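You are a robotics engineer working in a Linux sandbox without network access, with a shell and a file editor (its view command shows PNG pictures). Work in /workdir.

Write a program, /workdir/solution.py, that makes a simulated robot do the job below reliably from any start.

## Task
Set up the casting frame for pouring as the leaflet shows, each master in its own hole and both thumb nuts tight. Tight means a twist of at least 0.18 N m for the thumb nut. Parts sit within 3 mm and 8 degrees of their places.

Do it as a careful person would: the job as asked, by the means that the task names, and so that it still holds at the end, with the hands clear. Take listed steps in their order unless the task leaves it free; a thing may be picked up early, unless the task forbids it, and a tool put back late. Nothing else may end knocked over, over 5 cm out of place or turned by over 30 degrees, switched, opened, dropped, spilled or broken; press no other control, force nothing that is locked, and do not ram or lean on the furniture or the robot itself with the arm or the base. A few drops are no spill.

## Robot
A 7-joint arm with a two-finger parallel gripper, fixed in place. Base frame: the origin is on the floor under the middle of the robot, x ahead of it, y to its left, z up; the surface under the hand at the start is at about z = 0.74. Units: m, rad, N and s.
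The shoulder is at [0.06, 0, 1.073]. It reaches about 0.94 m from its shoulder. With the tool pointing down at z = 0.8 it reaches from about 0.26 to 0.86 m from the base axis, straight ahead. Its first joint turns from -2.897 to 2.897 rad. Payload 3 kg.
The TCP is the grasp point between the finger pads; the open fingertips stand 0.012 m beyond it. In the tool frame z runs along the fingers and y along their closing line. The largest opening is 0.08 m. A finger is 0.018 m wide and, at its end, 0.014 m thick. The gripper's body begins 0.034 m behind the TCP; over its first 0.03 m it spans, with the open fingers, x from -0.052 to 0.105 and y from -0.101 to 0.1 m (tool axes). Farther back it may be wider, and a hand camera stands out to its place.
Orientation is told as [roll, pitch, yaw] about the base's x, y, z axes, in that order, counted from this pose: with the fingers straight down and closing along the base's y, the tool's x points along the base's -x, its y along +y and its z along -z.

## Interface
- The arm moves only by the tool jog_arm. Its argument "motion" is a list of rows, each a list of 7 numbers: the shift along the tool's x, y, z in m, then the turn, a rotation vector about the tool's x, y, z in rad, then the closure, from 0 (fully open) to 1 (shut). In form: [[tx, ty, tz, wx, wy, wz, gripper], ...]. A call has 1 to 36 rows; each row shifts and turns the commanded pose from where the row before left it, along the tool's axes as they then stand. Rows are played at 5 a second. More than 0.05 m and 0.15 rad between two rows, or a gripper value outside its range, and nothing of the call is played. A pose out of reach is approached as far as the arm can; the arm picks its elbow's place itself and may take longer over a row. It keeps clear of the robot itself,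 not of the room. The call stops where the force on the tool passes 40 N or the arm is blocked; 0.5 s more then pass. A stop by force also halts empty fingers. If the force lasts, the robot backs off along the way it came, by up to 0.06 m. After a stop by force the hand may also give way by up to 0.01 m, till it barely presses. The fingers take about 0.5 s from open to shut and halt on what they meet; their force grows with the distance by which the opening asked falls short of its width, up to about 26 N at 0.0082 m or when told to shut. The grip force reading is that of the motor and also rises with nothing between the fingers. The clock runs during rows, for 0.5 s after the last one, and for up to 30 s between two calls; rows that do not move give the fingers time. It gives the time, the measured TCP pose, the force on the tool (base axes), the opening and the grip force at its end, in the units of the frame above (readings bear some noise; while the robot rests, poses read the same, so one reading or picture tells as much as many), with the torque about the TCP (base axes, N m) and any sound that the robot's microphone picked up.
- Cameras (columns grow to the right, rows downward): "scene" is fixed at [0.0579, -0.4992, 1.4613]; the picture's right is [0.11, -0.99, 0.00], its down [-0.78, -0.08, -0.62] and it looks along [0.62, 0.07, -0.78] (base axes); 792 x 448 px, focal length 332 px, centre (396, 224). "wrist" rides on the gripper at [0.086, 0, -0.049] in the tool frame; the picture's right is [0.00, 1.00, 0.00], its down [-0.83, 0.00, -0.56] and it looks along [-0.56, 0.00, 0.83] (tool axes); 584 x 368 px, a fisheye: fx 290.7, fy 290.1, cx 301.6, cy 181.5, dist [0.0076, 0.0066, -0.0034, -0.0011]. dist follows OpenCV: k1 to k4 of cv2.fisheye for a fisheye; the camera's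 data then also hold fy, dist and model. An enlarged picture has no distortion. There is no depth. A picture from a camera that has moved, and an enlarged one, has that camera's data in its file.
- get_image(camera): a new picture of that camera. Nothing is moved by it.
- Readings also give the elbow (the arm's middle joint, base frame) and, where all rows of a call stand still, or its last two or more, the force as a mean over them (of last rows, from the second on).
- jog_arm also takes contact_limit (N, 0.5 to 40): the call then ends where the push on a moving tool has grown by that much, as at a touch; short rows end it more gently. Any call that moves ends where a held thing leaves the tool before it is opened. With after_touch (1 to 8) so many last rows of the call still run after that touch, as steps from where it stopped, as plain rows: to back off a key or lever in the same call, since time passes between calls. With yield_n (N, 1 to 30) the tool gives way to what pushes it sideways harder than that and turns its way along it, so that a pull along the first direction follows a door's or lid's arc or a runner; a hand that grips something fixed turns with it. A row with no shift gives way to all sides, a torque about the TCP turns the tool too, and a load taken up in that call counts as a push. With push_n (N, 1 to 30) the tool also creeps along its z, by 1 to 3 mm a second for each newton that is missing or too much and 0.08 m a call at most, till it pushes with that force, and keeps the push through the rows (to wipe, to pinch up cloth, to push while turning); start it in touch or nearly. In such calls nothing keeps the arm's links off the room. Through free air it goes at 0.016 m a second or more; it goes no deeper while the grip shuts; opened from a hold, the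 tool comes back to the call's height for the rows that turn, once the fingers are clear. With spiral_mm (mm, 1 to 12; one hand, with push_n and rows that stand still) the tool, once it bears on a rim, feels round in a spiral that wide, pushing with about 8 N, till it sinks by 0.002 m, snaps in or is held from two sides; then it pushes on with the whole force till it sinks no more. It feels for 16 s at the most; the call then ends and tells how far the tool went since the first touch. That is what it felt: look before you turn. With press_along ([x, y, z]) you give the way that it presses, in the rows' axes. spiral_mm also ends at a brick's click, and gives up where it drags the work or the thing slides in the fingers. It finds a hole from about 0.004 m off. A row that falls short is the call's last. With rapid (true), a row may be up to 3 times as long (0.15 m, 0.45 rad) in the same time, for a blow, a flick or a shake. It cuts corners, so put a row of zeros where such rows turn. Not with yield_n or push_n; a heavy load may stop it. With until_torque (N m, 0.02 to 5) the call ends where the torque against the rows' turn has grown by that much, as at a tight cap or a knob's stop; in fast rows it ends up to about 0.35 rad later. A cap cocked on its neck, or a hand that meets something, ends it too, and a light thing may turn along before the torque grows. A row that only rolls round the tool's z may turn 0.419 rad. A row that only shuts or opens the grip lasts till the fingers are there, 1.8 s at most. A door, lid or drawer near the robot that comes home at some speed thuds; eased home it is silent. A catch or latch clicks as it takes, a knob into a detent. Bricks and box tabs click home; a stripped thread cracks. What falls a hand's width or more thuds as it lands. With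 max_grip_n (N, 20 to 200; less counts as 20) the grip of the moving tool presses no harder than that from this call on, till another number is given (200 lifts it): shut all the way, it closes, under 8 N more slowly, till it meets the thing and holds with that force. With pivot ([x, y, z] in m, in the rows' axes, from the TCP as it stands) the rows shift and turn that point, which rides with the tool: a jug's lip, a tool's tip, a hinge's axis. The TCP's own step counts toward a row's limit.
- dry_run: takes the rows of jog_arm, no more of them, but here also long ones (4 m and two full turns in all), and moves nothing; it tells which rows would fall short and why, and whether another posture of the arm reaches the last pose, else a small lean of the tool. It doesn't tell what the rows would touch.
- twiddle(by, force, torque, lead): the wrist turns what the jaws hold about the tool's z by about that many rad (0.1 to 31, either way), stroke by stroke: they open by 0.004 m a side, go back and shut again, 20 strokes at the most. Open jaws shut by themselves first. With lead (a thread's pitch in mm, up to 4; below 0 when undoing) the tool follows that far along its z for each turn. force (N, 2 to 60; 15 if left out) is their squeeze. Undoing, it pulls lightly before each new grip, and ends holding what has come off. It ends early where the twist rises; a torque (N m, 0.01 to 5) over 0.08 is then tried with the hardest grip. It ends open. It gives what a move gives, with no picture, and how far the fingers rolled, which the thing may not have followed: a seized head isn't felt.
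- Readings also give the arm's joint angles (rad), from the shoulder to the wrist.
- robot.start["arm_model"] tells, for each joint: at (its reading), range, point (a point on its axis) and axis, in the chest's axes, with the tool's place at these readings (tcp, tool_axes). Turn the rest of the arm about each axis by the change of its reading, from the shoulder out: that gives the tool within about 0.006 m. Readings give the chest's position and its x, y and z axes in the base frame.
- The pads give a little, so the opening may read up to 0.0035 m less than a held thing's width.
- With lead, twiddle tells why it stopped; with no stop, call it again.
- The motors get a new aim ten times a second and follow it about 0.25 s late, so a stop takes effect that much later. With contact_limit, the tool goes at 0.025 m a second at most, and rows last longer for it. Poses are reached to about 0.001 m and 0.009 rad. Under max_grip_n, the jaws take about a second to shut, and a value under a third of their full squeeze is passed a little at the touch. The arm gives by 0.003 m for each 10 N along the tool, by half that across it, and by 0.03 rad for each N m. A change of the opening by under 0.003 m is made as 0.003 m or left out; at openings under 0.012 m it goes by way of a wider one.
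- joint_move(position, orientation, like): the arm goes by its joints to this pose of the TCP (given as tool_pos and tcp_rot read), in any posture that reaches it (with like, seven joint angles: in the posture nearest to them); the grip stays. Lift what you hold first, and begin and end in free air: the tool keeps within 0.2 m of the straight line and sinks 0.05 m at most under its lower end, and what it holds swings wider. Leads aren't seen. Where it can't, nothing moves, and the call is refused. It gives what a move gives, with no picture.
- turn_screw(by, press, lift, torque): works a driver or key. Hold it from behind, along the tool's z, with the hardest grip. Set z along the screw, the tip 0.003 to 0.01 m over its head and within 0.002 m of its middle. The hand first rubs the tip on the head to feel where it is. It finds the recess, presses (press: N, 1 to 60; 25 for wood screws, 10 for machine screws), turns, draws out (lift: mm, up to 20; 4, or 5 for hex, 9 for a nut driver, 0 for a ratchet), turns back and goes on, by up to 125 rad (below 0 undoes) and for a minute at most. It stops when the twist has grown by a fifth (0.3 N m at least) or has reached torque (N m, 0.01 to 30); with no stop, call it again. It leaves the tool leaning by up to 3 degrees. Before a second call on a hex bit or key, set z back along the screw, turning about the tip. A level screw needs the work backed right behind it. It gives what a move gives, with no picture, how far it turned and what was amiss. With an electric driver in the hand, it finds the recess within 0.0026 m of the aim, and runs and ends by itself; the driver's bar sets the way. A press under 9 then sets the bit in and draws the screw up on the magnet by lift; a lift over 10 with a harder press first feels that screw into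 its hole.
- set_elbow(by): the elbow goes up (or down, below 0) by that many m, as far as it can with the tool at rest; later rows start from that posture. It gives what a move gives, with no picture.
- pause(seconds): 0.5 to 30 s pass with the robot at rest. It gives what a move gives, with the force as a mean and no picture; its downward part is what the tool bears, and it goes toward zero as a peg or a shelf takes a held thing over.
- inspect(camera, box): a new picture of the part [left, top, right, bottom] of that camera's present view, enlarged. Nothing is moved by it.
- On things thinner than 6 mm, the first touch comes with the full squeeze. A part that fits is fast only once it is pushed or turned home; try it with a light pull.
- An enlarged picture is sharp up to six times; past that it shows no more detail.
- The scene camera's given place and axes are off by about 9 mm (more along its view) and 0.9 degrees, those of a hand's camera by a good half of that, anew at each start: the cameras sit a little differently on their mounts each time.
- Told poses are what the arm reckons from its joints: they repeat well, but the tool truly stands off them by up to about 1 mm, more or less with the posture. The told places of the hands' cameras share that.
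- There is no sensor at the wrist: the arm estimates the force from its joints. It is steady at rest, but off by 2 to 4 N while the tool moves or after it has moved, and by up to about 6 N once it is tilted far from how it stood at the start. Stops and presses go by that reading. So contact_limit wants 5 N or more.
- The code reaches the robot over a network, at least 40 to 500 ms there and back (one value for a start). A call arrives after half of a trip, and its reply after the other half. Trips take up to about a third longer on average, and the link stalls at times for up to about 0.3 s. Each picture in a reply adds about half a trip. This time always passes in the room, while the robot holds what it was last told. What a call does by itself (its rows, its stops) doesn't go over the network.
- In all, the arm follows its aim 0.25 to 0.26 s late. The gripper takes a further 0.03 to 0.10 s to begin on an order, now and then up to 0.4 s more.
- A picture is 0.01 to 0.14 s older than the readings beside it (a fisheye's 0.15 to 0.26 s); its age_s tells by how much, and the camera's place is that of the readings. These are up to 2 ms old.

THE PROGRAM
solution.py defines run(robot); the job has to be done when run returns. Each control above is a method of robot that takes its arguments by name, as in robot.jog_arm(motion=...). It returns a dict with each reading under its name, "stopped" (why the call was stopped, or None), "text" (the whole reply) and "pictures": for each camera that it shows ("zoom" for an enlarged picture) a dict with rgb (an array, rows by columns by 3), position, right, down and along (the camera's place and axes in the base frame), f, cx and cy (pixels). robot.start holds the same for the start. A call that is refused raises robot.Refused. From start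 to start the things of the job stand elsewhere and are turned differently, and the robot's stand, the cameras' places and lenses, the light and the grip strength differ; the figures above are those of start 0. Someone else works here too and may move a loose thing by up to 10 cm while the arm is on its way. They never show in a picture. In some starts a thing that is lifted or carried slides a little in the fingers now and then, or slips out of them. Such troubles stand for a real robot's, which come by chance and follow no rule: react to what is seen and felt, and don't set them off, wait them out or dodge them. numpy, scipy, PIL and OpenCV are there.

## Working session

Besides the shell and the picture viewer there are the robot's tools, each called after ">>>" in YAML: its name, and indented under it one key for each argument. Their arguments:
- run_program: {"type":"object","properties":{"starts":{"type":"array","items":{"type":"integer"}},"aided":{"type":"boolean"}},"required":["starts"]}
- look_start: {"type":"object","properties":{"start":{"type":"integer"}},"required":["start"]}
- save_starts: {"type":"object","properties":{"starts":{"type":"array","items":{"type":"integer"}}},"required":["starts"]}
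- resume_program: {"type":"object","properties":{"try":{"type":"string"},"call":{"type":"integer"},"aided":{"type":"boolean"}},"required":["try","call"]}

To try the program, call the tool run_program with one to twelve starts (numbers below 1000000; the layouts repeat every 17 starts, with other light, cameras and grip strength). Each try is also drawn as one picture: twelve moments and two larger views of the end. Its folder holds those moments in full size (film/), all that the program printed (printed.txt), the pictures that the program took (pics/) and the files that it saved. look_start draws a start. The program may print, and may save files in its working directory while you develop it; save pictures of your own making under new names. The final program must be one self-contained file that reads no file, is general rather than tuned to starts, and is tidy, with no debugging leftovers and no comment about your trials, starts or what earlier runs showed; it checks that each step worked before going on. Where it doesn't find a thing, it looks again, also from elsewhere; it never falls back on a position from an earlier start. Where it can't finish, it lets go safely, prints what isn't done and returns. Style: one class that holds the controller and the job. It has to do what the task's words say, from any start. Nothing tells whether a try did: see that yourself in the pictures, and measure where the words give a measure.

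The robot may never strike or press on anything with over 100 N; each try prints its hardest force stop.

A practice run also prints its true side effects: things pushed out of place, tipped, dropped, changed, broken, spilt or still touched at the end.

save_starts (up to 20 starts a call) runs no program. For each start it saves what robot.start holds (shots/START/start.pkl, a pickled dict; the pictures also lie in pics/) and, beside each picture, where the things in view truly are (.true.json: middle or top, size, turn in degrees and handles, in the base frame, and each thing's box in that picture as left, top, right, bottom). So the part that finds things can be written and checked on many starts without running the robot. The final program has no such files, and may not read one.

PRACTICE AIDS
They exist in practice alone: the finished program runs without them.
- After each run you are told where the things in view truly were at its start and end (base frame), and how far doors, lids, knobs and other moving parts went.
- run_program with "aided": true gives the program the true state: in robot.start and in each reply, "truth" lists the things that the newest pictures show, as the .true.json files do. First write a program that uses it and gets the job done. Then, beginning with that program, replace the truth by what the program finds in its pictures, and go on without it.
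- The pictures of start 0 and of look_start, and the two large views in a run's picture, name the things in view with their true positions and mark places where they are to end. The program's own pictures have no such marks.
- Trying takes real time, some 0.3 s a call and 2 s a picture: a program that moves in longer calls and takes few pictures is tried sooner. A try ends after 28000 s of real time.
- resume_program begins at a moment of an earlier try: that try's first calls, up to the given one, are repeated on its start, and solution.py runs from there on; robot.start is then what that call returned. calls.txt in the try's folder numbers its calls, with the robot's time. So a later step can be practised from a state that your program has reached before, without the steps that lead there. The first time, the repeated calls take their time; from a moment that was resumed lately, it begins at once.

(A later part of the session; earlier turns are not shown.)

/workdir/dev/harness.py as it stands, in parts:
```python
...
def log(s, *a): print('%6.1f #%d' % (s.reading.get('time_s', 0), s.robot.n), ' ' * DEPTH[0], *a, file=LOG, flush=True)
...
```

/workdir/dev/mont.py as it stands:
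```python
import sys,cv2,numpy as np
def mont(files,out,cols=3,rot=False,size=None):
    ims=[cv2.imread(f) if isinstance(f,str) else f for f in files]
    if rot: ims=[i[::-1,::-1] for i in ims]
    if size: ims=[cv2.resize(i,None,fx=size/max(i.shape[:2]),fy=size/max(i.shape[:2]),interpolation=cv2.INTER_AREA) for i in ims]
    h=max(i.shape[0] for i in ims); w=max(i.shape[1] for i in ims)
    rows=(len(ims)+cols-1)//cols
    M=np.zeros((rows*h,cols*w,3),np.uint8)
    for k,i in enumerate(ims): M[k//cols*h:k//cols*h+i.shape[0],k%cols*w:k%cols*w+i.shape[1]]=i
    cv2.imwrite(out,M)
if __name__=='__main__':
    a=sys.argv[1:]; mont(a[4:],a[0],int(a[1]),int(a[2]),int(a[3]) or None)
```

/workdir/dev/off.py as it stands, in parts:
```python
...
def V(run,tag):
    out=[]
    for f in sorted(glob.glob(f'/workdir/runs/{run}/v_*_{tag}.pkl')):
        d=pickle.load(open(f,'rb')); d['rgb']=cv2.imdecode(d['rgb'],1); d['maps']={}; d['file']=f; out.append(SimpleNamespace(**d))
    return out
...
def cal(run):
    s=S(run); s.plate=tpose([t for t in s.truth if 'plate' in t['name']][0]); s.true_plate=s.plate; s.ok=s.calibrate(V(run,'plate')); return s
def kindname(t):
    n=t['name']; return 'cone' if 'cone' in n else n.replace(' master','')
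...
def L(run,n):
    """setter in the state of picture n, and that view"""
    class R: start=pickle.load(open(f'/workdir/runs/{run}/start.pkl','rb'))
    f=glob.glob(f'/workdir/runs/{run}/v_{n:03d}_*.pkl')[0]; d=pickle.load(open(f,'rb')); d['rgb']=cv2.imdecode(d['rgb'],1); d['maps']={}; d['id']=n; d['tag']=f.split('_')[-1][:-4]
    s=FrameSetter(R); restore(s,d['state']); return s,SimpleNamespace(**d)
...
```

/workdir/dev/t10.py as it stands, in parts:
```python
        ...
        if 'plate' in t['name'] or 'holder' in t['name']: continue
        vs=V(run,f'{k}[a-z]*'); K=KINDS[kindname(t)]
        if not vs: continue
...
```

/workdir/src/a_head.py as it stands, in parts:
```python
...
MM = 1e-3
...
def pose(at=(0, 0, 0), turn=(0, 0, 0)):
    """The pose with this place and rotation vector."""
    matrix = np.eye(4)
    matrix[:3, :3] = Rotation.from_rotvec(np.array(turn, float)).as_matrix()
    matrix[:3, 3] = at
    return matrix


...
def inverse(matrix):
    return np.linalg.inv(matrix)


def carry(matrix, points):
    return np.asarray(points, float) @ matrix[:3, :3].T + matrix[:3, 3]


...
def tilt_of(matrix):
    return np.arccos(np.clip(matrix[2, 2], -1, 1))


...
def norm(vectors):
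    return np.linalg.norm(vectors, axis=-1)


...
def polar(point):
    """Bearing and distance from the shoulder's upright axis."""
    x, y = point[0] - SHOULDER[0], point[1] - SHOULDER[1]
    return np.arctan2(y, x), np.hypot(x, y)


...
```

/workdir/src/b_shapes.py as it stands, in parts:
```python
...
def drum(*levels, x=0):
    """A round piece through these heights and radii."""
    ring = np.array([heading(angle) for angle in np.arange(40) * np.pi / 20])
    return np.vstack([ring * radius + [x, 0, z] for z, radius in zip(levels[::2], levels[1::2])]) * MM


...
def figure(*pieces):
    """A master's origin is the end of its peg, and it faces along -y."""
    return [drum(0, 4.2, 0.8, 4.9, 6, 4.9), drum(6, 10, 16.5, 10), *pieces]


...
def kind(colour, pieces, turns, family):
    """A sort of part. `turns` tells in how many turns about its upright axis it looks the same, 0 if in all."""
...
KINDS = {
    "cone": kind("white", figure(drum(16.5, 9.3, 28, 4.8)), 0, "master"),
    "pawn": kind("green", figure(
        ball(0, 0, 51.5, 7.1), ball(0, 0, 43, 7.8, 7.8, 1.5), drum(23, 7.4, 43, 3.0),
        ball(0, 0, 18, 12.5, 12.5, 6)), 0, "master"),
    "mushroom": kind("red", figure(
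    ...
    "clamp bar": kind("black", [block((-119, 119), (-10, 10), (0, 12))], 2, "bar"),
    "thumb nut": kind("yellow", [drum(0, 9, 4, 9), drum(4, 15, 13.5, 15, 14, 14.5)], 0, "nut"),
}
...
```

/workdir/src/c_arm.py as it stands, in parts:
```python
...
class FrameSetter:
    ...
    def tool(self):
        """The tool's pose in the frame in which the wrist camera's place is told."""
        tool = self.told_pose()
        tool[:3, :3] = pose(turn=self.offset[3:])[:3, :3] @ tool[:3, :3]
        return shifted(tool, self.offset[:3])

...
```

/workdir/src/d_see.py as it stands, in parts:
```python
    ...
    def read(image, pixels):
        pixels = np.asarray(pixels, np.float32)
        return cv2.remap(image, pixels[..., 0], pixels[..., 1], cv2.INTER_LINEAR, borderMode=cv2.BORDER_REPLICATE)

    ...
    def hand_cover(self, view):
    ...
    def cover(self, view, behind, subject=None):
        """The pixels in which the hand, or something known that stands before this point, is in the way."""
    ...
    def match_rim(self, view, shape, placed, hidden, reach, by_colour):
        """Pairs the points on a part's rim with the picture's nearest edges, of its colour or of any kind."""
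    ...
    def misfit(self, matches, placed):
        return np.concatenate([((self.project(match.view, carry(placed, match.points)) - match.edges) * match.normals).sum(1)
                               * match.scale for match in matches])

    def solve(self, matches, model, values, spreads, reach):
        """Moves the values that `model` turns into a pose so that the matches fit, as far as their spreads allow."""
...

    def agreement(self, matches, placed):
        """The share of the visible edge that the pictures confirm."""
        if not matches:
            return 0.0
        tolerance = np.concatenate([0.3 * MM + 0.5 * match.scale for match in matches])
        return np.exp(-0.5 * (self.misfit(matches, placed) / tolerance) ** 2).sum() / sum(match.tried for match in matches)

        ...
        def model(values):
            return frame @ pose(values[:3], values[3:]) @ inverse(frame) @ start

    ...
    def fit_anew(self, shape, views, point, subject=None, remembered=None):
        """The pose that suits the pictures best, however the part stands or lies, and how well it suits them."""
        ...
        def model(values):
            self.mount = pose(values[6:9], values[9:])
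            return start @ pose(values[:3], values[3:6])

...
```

View /workdir/m.png

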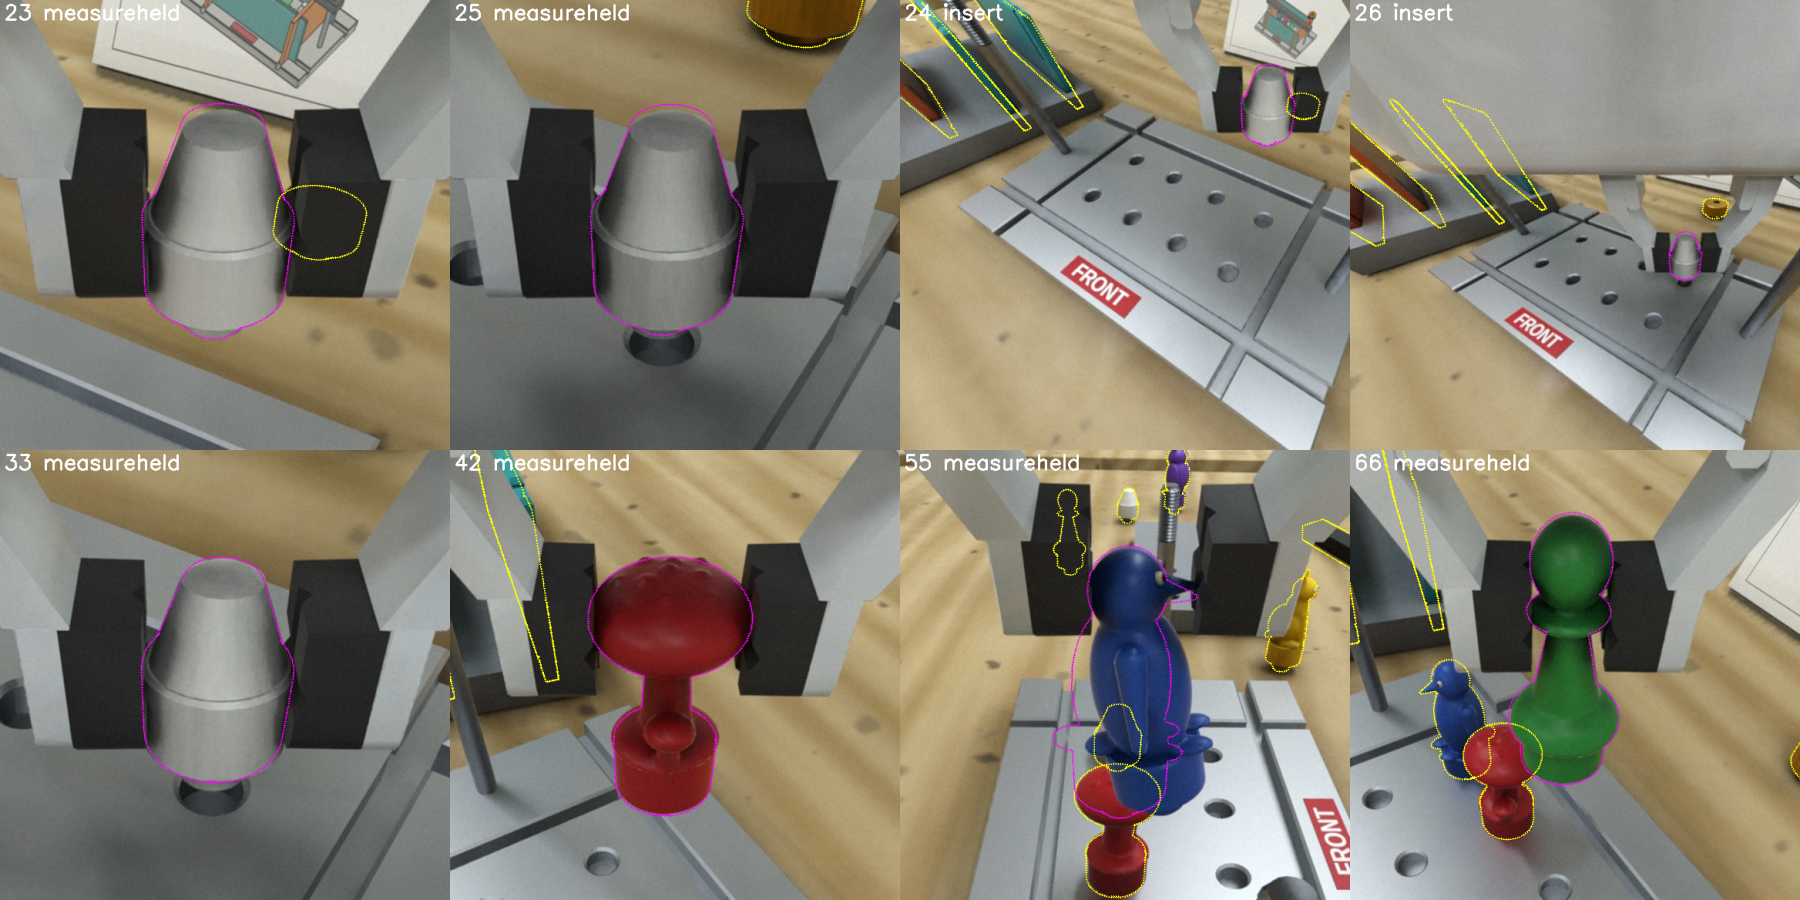

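```bash
cd /workdir/dev && cat > refit.py <<'E'
# refit.py kind run... : refines the numbers of a kind's expression on close-ups
from off import *
import re
SRC=open('../src/b_shapes.py').read()
def expr(name):
    m=re.search(r'"%s": kind\("\w+", (.*?), \d, "\w+"\),\n'%name,SRC,re.S); return m.group(1)
def groups(name,runs):
    out=[]
    for run in runs:
        if run.startswith('011'):
            s=cal(run)
            for k,t in enumerate(sorted(s.truth,key=lambda t:polar(t['centre'])[0])):
                if kindname(t)==name and V(run,f'{k}[a-z]*'):
                    vs=V(run,f'{k}[a-z]*'); T,sc=s.fit_anew(KINDS[name],vs,np.array(t['centre']))
                    out.append([s,vs,[s.hand_cover(v) for v in vs],T,'table' if t['tilt']<3 else 'free'])
            continue
        lines=open(f'../runs/{run}/log.txt').read().split('\n'); cur=None; fresh=False
        for l in lines:
            if '=====' in l: cur=' '.join(l.split('=====')[1].split()[:-3]); idx=int(l.split()[-3])
            if cur!=name: continue
            m=re.search(r'fit_anew v(\d+) .* t([\d.]+)\] ([\d.]+)',l)
            if m and float(m.group(3))>0.72 and float(m.group(2))<0.4:
                n=int(m.group(1)); s,v=L(run,n); vs=[v]+[w for w in (L(run,n+i)[1] for i in (1,2) if glob.glob(f'../runs/{run}/v_{n+i:03d}_locate.pkl'))]
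                p=s.parts[idx]; pt=carry(p.pose,p.kind.middle)
                if abs(p.pose[2,3]-s.table)>0.005 and norm((p.pose-s.plate@p.place)[:3,3])<.02: continue
                T,sc=s.fit_anew(KINDS[name],vs,pt,p,p.pose)
                if tilt_of(T)<.01: out.append([s,vs,[s.cover(v,pt,p) for v in vs],T,'table'])
            if ' pick width' in l: fresh=True
            m=re.search(r' fit v(\d+) ([\d.]+)',l)
            if m and fresh:
                fresh=False; s,v=L(run,int(m.group(1)))
                if float(m.group(2))>0.7: out.append([s,[v],[s.hand_cover(v)],v.tool@s.in_hand,'hand'])
    return out
name=sys.argv[1]; E=expr(name); G=groups(name,sys.argv[2:]); print(name,[g[4][0] for g in G])
BASE=re.search(r'    return \[(drum\(0.*), \*pieces\]',SRC).group(1)
free_base=os.environ.get('BASE'); 
if free_base and 'figure' in E: E=E.replace('figure(','list_of('+BASE+', ',1)
list_of=lambda *a:list(a)
toks=re.split(r'(-?\d+\.?\d*)',E); idx=[i for i in range(1,len(toks),2) if float(toks[i])!=0]; p0=np.array([float(toks[i]) for i in idx])
def text(p,f='%r'):
    t=list(toks)
    for i,x in zip(idx,p): t[i]=f%float(x)
    return ''.join(t)
_ball=ball
def ball(x,y,z,*r):
    count=260; h=(np.arange(count)+.5)*2/count-1; a=np.arange(count)*np.pi*(3-np.sqrt(5))
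    return (np.c_[np.sqrt(1-h**2)*np.cos(a),np.sqrt(1-h**2)*np.sin(a),h]*r*(1+1.5/count)+[x,y,z])*MM
def build(p): return eval(text(p))
p=p0.copy(); SP={'table':[9,9,.15,.05,.05,20],'free':[9,9,9,9,9,20],'hand':[.6,1,.4,2,1,3]}
vals=[np.zeros(6) for g in G]
for it in range(6):
    pieces=build(p); Vx=np.vstack(pieces); D=np.stack([(np.vstack(build(p+.01*u))-Vx)/.01 for u in np.eye(len(p))],-1); tree=cKDTree(Vx)
    K=SimpleNamespace(**{**vars(KINDS[name]),'pieces':pieces}); n=len(p); N=n+6*len(G); H=np.zeros((N,N)); b=np.zeros(N); sc=[]
    H[:n,:n]=np.eye(n)/.6**2; b[:n]=(p-p0)/.6**2
    for gi,(s,vs,cs,T0,mode) in enumerate(G):
        fr=vs[0].tool if mode=='hand' else pose(T0[:3,3]); model=lambda x:fr@pose(x[:3],x[3:])@inverse(fr)@T0
        sp=np.r_[np.array(SP[mode][:3])*MM,np.radians(SP[mode][3:])]; T=model(vals[gi]); sl=np.r_[0:n,n+6*gi:n+6*gi+6]
        reach=(1.5 if it<2 else .7)*MM
        ms=[m for m in (s.match_rim(v,K,T,c,reach,False) for v,c in zip(vs,cs)) if m]; sc.append(s.agreement(ms,T))
        for m in ms:
            r=s.misfit([m],T); near=tree.query(m.points)[1]
            Jp=np.stack([s.misfit([m],T@pose(1e-5*u))-r for u in np.eye(3)],1)/1e-5
            J=np.c_[np.einsum('ki,kij->kj',Jp,D[near]),np.stack([s.misfit([m],model(vals[gi]+1e-5*u))-r for u in np.eye(6)],1)/1e-5]
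            noise=.08*MM+.3*m.scale; w=60/max(m.tried,60)/noise**2/(1+(r/(noise+.25*reach))**2)**2
            if mode!='hand':   # each view may be shifted by the arm's own error
                A=m.normals; WA=A*w[:,None]; C=np.linalg.inv(A.T@WA+np.eye(2)/(.2*MM)**2); Wm=np.diag(w)-WA@C@WA.T
            else: Wm=np.diag(w)
            H[np.ix_(sl,sl)]+=J.T@Wm@J; b[sl]+=J.T@Wm@r
        k=slice(n+6*gi,n+6*gi+6); H[k,k]+=np.diag(sp**-2.); b[k]+=vals[gi]/sp**2
    d=-np.linalg.solve(H,b); p=p+d[:n]; vals=[v+d[n+6*i:n+6*i+6] for i,v in enumerate(vals)]
    if it in(0,5): print(' agreement',np.round(sc,2))
print(' hand shifts',[np.r_[v[:3]*1e3,np.degrees(v[3:])].round(1).tolist() for v,g in zip(vals,G) if g[4]=='hand'][:4])
new=re.sub(r'\.0\b','',text(p,'%.1f')); print(new)
if os.environ.get('WRITE'): open('../src/b_shapes.py','w').write(open('../src/b_shapes.py').read().replace(expr(name),new))
E
R="011_start24 011_start36 013_start0 013_start3"; for k in cone pawn mushroom; do BASE=1 python3 refit.py $k $R; done; python3 refit.py "thumb nut" $R
```

```text
cone ['t', 't', 't', 't', 't', 'h', 't', 't', 'h', 't', 'h', 't', 'h', 'h', 't', 'h', 't']
 agreement [0.85 0.76 0.89 0.8  0.83 0.58 0.9  0.9  0.72 0.92 0.63 0.87 0.69 0.52 0.87 0.42 0.84]
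 agreement [0.92 0.85 0.94 0.91 0.87 0.76 0.93 0.92 0.88 0.94 0.86 0.93 0.77 0.86 0.92 0.81 0.91]
 hand shifts [[0.5, -0.2, 0.0, -0.2, -0.1, -0.7], [1.8, -0.1, -0.6, -0.3, -0.9, 0.4], [0.8, -0.1, -0.0, -0.2, -2.3, -0.6], [1.0, -0.1, -0.4, -0.0, -2.0, -0.1]]
list_of(drum(0, 3.8, 1.3, 5, 6, 4.9), drum(6.5, 10, 17, 10), drum(16.5, 9.4, 27.9, 4.8))
pawn ['t', 't', 't', 'h']
 agreement [0.88 0.92 0.81 0.71]
 agreement [0.93 0.93 0.86 0.94]
 hand shifts [[0.2, -0.1, 0.3, 0.4, -0.7, 1.0]]
list_of(drum(0, 4.2, 1.1, 5.2, 6, 4.9), drum(6.2, 9.9, 16.5, 10), 
        ball(0, 0, 51.6, 7), ball(0, 0, 43.1, 7.8, 7.8, -0.2), drum(23, 7.4, 43, 3),
        ball(0, 0, 18, 12.4, 12.3, 6.9))
mushroom ['f', 't', 't', 'h']
 agreement [0.83 0.82 0.75 0.74]
 agreement [0.85 0.83 0.79 0.95]
 hand shifts [[0.1, 0.1, -0.2, 0.3, -0.7, 0.4]]
list_of(drum(0, 4, 0.7, 5, 6, 5.1), drum(6, 9.9, 17.6, 10.4), 
        ball(0, 0, 41.4, 13, 13, 6.8), drum(18, 5, 38, 3.5), ball(0, 0, 17.8, 10.4, 10.3, 1.1),
        rod(7.6, -3.8, 19.5, 1.9, 9.9, -5.3, 27.5, 1.8), ball(9.7, -5.1, 27.6, 4.2, 4.1, 2.5))
thumb nut ['t', 't', 't', 't']
 agreement [0.82 0.83 0.89 0.85]
 agreement [0.89 0.88 0.93 0.92]
 hand shifts []
[drum(0, 9, 4, 9), drum(4.6, 15.2, 13.3, 15.2, 14, 14.7)]
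```

```bash
cd /workdir && sed -n 1,62p runs/010_start0/printed.txt | grep -E "==|truth|over|down" | cut -c1-110; grep -v "fit_plate\|lower\|rise\|jog_arm" runs/013_start3/log.txt | grep -v " fit v" | cut -c1-140 | head -60
```

```text
== cone [-38. -88.]
   truth locating cone [0.665, -0.512, 0.754] 177.0 0 [0.74, 0.768]
   truth locating cone [0.66, -0.095, 0.808] 126.0 0 [0.794, 0.822]
over -> 31.2 [0.6596, -0.0965, 0.7783] [0.003, 0.003, -1.529] F [0.7, -2.1, -1.9] T [0.08, 0.1, -0.03] w 0.018
down dz 5.4 -> 32.7 [0.6596, -0.0965, 0.7744] [0.005, 0.005, -1.529] F [1.2, -0.4, -0.6] T [0.08, 0.1, -0.09] 
   truth locating cone [0.659, -0.096, 0.764] 127.0 2 [0.749, 0.779]
   truth locating cone [0.659, -0.096, 0.764] 126.0 0 [0.75, 0.778]
== pawn [-118.  -88.]
   truth pawn master [0.707, -0.37, 0.769] -22.0 1 [0.74, 0.799]
   truth pawn master [0.658, -0.061, 0.829] 14.0 1 [0.8, 0.859]
over -> 65.7 [0.6587, -0.0603, 0.8065] [0.005, 0.002, -1.534] F [0.0, 1.0, -0.9] T [-0.16, 0.03, -0.1] w 0.013
down dz -0.6 -> 67.5 [0.6583, -0.0606, 0.7964] [0.005, 0.002, -1.534] F [-1.3, 0.8, 3.2] T [-0.18, -0.03, -0.0
   truth pawn master [0.658, -0.06, 0.779] 14.0 0 [0.75, 0.808]
   truth pawn master [0.658, -0.06, 0.779] 14.0 0 [0.75, 0.808]
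== mushroom [40. 92.]
   truth mushroom master [0.739, -0.293, 0.765] -140.0 1 [0.74, 0.789]
   truth mushroom master [0.658, -0.024, 0.824] -88.0 1 [0.8, 0.849]
over -> 102.4 [0.6577, -0.0245, 0.8003] [0.003, -0.002, 1.606] F [-1.0, -0.1, -0.9] T [0.14, -0.01, -0.06] w 0
down dz 4.9 -> 104.0 [0.6574, -0.0245, 0.7959] [0.003, -0.002, 1.606] F [-1.1, 0.1, -1.0] T [0.15, -0.1, -0.09
   truth mushroom master [0.657, -0.025, 0.779] -88.0 0 [0.754, 0.804]
   truth mushroom master [0.657, -0.026, 0.774] -88.0 0 [0.75, 0.799]
== penguin [-34. -88.]
== cone [-9.  2.]
   truth locating cone [0.802, -0.123, 0.754] 136.0 0 [0.74, 0.768]
   truth locating cone [0.617, 0.01, 0.815] 147.0 0 [0.8, 0.829]
over -> 139.7 [0.6234, 0.012, 0.8065] [0.05, -0.064, 0.065] F [-0.3, 0.6, 1.3] T [0.1, -0.05, 0.0] w 0.0189 17
down dz 5.4 -> 144.6 [0.6169, 0.01, 0.7744] [0.051, -0.065, 0.063] F [0.8, 0.8, 1.4] T [-0.02, 0.17, -0.03] w 
   truth locating cone [0.617, 0.01, 0.77] 148.0 5 [0.755, 0.785]
   truth locating cone [0.619, 0.012, 0.764] 152.0 0 [0.75, 0.778]
== owl [141.   2.]
   truth owl master [0.618, -0.556, 0.77] 51.0 1 [0.74, 0.8]
   truth owl master [0.616, -0.027, 0.829] -88.0 2 [0.799, 0.859]
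over -> 177.9 [0.6164, -0.0258, 0.806] [-0.003, 0.0, 0.032] F [0.4, 1.4, -0.3] T [0.14, 0.05, 0.0] w 0.0255 18
down dz 6.1 -> 179.5 [0.6176, -0.0259, 0.8031] [-0.003, -0.002, 0.032] F [0.3, 1.2, -0.1] T [0.17, 0.07, 0.05]
   truth owl master [0.617, -0.026, 0.786] -88.0 2 [0.755, 0.816]
   truth owl master [0.638, 0.006, 0.767] 169.0 86 [0.748, 0.787]
== cat [-23.   2.]
   truth cat master [0.567, -0.214, 0.768] -113.0 0 [0.74, 0.796]
   truth cat master [0.618, -0.065, 0.828] -88.0 2 [0.8, 0.856]
over -> 210.4 [0.6158, -0.0618, 0.8048] [0.004, 0.003, 0.033] F [0.3, 0.3, -1.1] T [0.02, 0.07, -0.06] w 0.013
down dz 5.4 -> 211.9 [0.6151, -0.0615, 0.8014] [0.002, 0.0, 0.037] F [0.0, 1.5, -0.4] T [0.04, -0.08, -0.06] w
   truth cat master [0.619, -0.064, 0.783] -88.0 2 [0.755, 0.812]
   truth cat master [0.621, -0.062, 0.777] -89.0 0 [0.75, 0.805]
  28.7 #16  calibrate True n6 mount [-0.7  0.7  5.3] [-2.4  1.5 -2.3] plate [614.2 -87.2 739.6 y-95.0 t0.0]
  57.9 #36  spot_parts leaflet [839.4 -105.0 739.6 y-92.2 t0.0] missing []
  57.9 #36  ===== cone 0 real 69
  98.5 #42  fit_anew v19 [525.0 -406.7 739.7 y111.3 t0.0] 0.94
  98.5 #42  plan at [-0.  -0.  20.8] pitch 0 w 19.7 goal [628.9 -143.8 749.6 y160.0 t0.0] direct True
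 114.8 #52  pick width 18.9 force [-0.7, -0.5, -0.1] [-0.1 -0.1 21.1] [ -0.2   0.5 135. ]
 118.8 #54  measure_held [-1.5 -0.  21.2] [ -6.2  -2.6 135.1]
 125.7 #60  measure_held [-2.   0.1 21.2] [ -8.1  -4.1 135. ]
 133.9 #68  measure_held [-2.1  0.3 21.2] [ -7.8  -4.7 134.8]
 142.0 #76  measure_held [-2.2  0.2 21.2] [ -7.7  -4.6 134.7]
 150.1 #84  measure_held [-2.2  0.2 21.2] [ -7.6  -4.6 134.6]
 158.3 #92  measure_held [-2.2  0.3 21.2] [ -7.3  -4.7 134.5]
 166.6 #100  measure_held [-2.3  0.3 21.1] [ -7.6  -4.7 134.4]
 175.1 #108  measure_held [-2.3  0.4 21.1] [ -7.4  -5.1 134.4]
 183.2 #116  measure_held [-2.3  0.2 21.1] [ -7.7  -4.7 134.2]
 191.2 #124  measure_held [-2.4  0.4 21. ] [ -7.5  -5.  134.3]
 199.5 #132  measure_held [-2.4  0.3 21. ] [ -7.5  -4.9 134.2]
 205.6 #137  SETBACK in insert the cone does not go home
 212.2 #140  measure_held [-0.3 -0.2 21.3] [  0.3   0.6 134.8]
 225.2 #148  set_down 
 249.9 #169  spot_parts leaflet [839.6 -105.1 739.6 y-92.3 t0.0] missing ['cone']
 249.9 #169  recover 
 290.9 #175  fit_anew v56 [395.4 -458.1 739.8 y39.3 t0.0] 0.90
 290.9 #175  plan at [ 0.1 -0.1 20.8] pitch 0 w 19.8 goal [629.4 -144.0 749.6 y85.1 t0.0] direct True
 305.9 #185  pick width 18.9 force [0.3, -0.4, 0.7] [-0.6 -0.1 20.5] [-0.   0.4 59.6]
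 310.4 #187  measure_held [-1.7 -0.1 20.2] [-2.3 -3.8 59.3]
 317.1 #193  measure_held [-2.6  0.1 20.2] [-3.6 -7.5 59.2]
 325.3 #201  measure_held [-2.9  0.1 20.2] [-3.9 -8.1 59. ]
 333.4 #209  measure_held [-2.8  0.2 20.2] [-3.5 -7.9 58.8]
 341.2 #217  measure_held [-3.1  0.3 20.2] [-3.2 -8.6 58.6]
 349.4 #225  measure_held [-3.1  0.3 20.3] [-3.5 -8.5 58.4]
 357.5 #233  measure_held [-3.2  0.3 20.3] [-3.3 -8.1 58.4]
 365.4 #241  measure_held [-3.2  0.4 20.3] [-2.9 -8.1 58.4]
 373.6 #249  measure_held [-3.2  0.2 20.3] [-3.2 -7.9 58.3]
 381.9 #257  measure_held [-3.2  0.3 20.3] [-3.  -8.  58.4]
 389.8 #265  measure_held [-3.2  0.4 20.3] [-2.7 -8.1 58.3]
 395.5 #269  insert [2.1 -2.6 1.3 y-0.0 t0.1]
 410.1 #278  fit_anew v82 [628.8 -142.9 751.9 y5.7 t10.1] 0.82
 410.1 #278  is_home False [-0.2 0.1 2.3 y-0.4 t10.1]
 410.1 #278  plan at [ 0.1  0.  20.8] pitch 0 w 19.7 goal [629.0 -143.0 749.6 y25.1 t0.0] direct True
 426.5 #288  pick width 18.9 force [-0.6, -0.9, -0.1] [ 0.6 -0.1 20.7] [-0.3 -0.1  0.2]
 429.4 #290  measure_held [-1.  0. 21.] [ 0.8 -5.9  0.3]
 436.2 #296  measure_held [-1.6  0.4 21. ] [ 1.8 -8.1 -0.1]
 444.5 #304  measure_held [-1.7  0.3 21.1] [ 1.6 -7.7 -0.7]
 452.4 #312  measure_held [-1.9  0.5 21.1] [ 2.1 -8.  -0.8]
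 460.3 #320  measure_held [-1.7  0.3 21.2] [ 1.5 -7.1 -0.9]
 468.5 #328  measure_held [-1.8  0.4 21.2] [ 1.7 -7.2 -0.9]
 476.9 #336  measure_held [-1.8  0.3 21.2] [ 1.5 -6.7 -0.8]
 485.0 #344  measure_held [-1.9  0.5 21.2] [ 1.9 -6.9 -0.8]
 492.9 #352  measure_held [-2.   0.6 21.2] [ 2.1 -6.9 -1.1]
 501.1 #360  measure_held [-2.   0.6 21.2] [ 2.2 -6.6 -1.1]
 509.2 #368  measure_held [-2.1  0.5 21.2] [ 1.9 -6.8 -1.2]
 515.4 #373  SETBACK in insert the cone does not go home
 523.2 #375  travel miss [2.7 1.6 2.3] [0.356, 0.449, 0.367, 2.307, -0.429, 0.553, 0.016]
 523.2 #376  measure_held [-2.   0.3 21.2] [ 1.  -6.7 -1. ]
 535.8 #384  set_down 
 564.0 #405  spot_parts leaflet [839.1 -105.4 739.6 y-92.3 t0.0] missing []
 564.0 #405  recover 
 601.5 #406  travel miss [0.9 1.2 3.7] [0.333, 0.052, 0.449, 2.454, 0.11, 0.691, 0.953]
 609.0 #411  fit_anew v119 [418.5 331.5 739.7 y-9.4 t0.0] 0.89
```

```bash
cd /workdir/dev && python3 - <<'E'
p='../src/b_shapes.py'; s=open(p).read()
s=s.replace("return [drum(0, 4.2, 0.8, 4.9, 6, 4.9), drum(6, 10, 16.5, 10), *pieces]","return [drum(0, 4, 1, 4.9, 6, 4.9), drum(6, 9.4, 6.6, 10, 16, 10, 16.6, 9.4), *pieces]")
s=s.replace("figure(drum(16.5, 9.3, 28, 4.8))","figure(drum(16.5, 9, 27.6, 4.9, 28, 4.4))")
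s=s.replace("[drum(0, 9, 4, 9), drum(4, 15, 13.5, 15, 14, 14.5)]","[drum(0, 9, 4, 9), drum(4, 14.6, 4.6, 15.1, 13.4, 15.1, 14, 14.6)]")
open(p,'w').write(s)
E
sed -i "s/'hand':\[.6,1,.4,2,1,3\]/'hand':[.4,1,.3,2,.7,3]/" refit.py
R="011_start24 011_start36 013_start0"; BASE=1 python3 refit.py cone $R 013_start3; python3 - <<'E'
from off import *
ims=[]
for run,n in (('013_start0',25),('013_start3',23)):
    s,v=L(run,n); im=np.ascontiguousarray(v.rgb[...,::-1]); ims.append(cv2.resize(im[::-1,::-1][100:500,130:450],None,fx=2,fy=2,interpolation=cv2.INTER_CUBIC))
s=cal('011_start24'); v=V('011_start24','1mushroom')[2]; ims.append(cv2.resize(v.rgb[::-1,::-1,::-1][130:400,100:480],None,fx=2,fy=2,interpolation=cv2.INTER_CUBIC))
mont(ims,'../m.png',3)
E
```

```text
cone ['t', 't', 't', 't', 't', 'h', 't', 't', 'h', 't', 'h', 't', 'h', 'h', 't', 'h', 't']
 agreement [0.8  0.75 0.83 0.78 0.81 0.47 0.85 0.84 0.68 0.84 0.55 0.82 0.55 0.4  0.82 0.55 0.79]
 agreement [0.91 0.85 0.96 0.92 0.88 0.84 0.95 0.95 0.95 0.96 0.85 0.93 0.82 0.87 0.93 0.82 0.92]
 hand shifts [[0.0, -0.2, 0.3, -0.4, -0.0, 0.6], [0.5, -0.2, 0.2, -0.4, 0.8, -0.0], [0.4, -0.1, 0.1, -0.2, -1.3, -0.2], [0.4, -0.1, -0.1, -0.1, -0.1, 1.4]]
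list_of(drum(0, 3.9, 1.1, 5, 6, 5), drum(6.3, 10, 6.5, 10.1, 16.9, 10, 16.6, 9.2), drum(16.6, 9.4, 27.4, 5, 28.7, 3.3))
```

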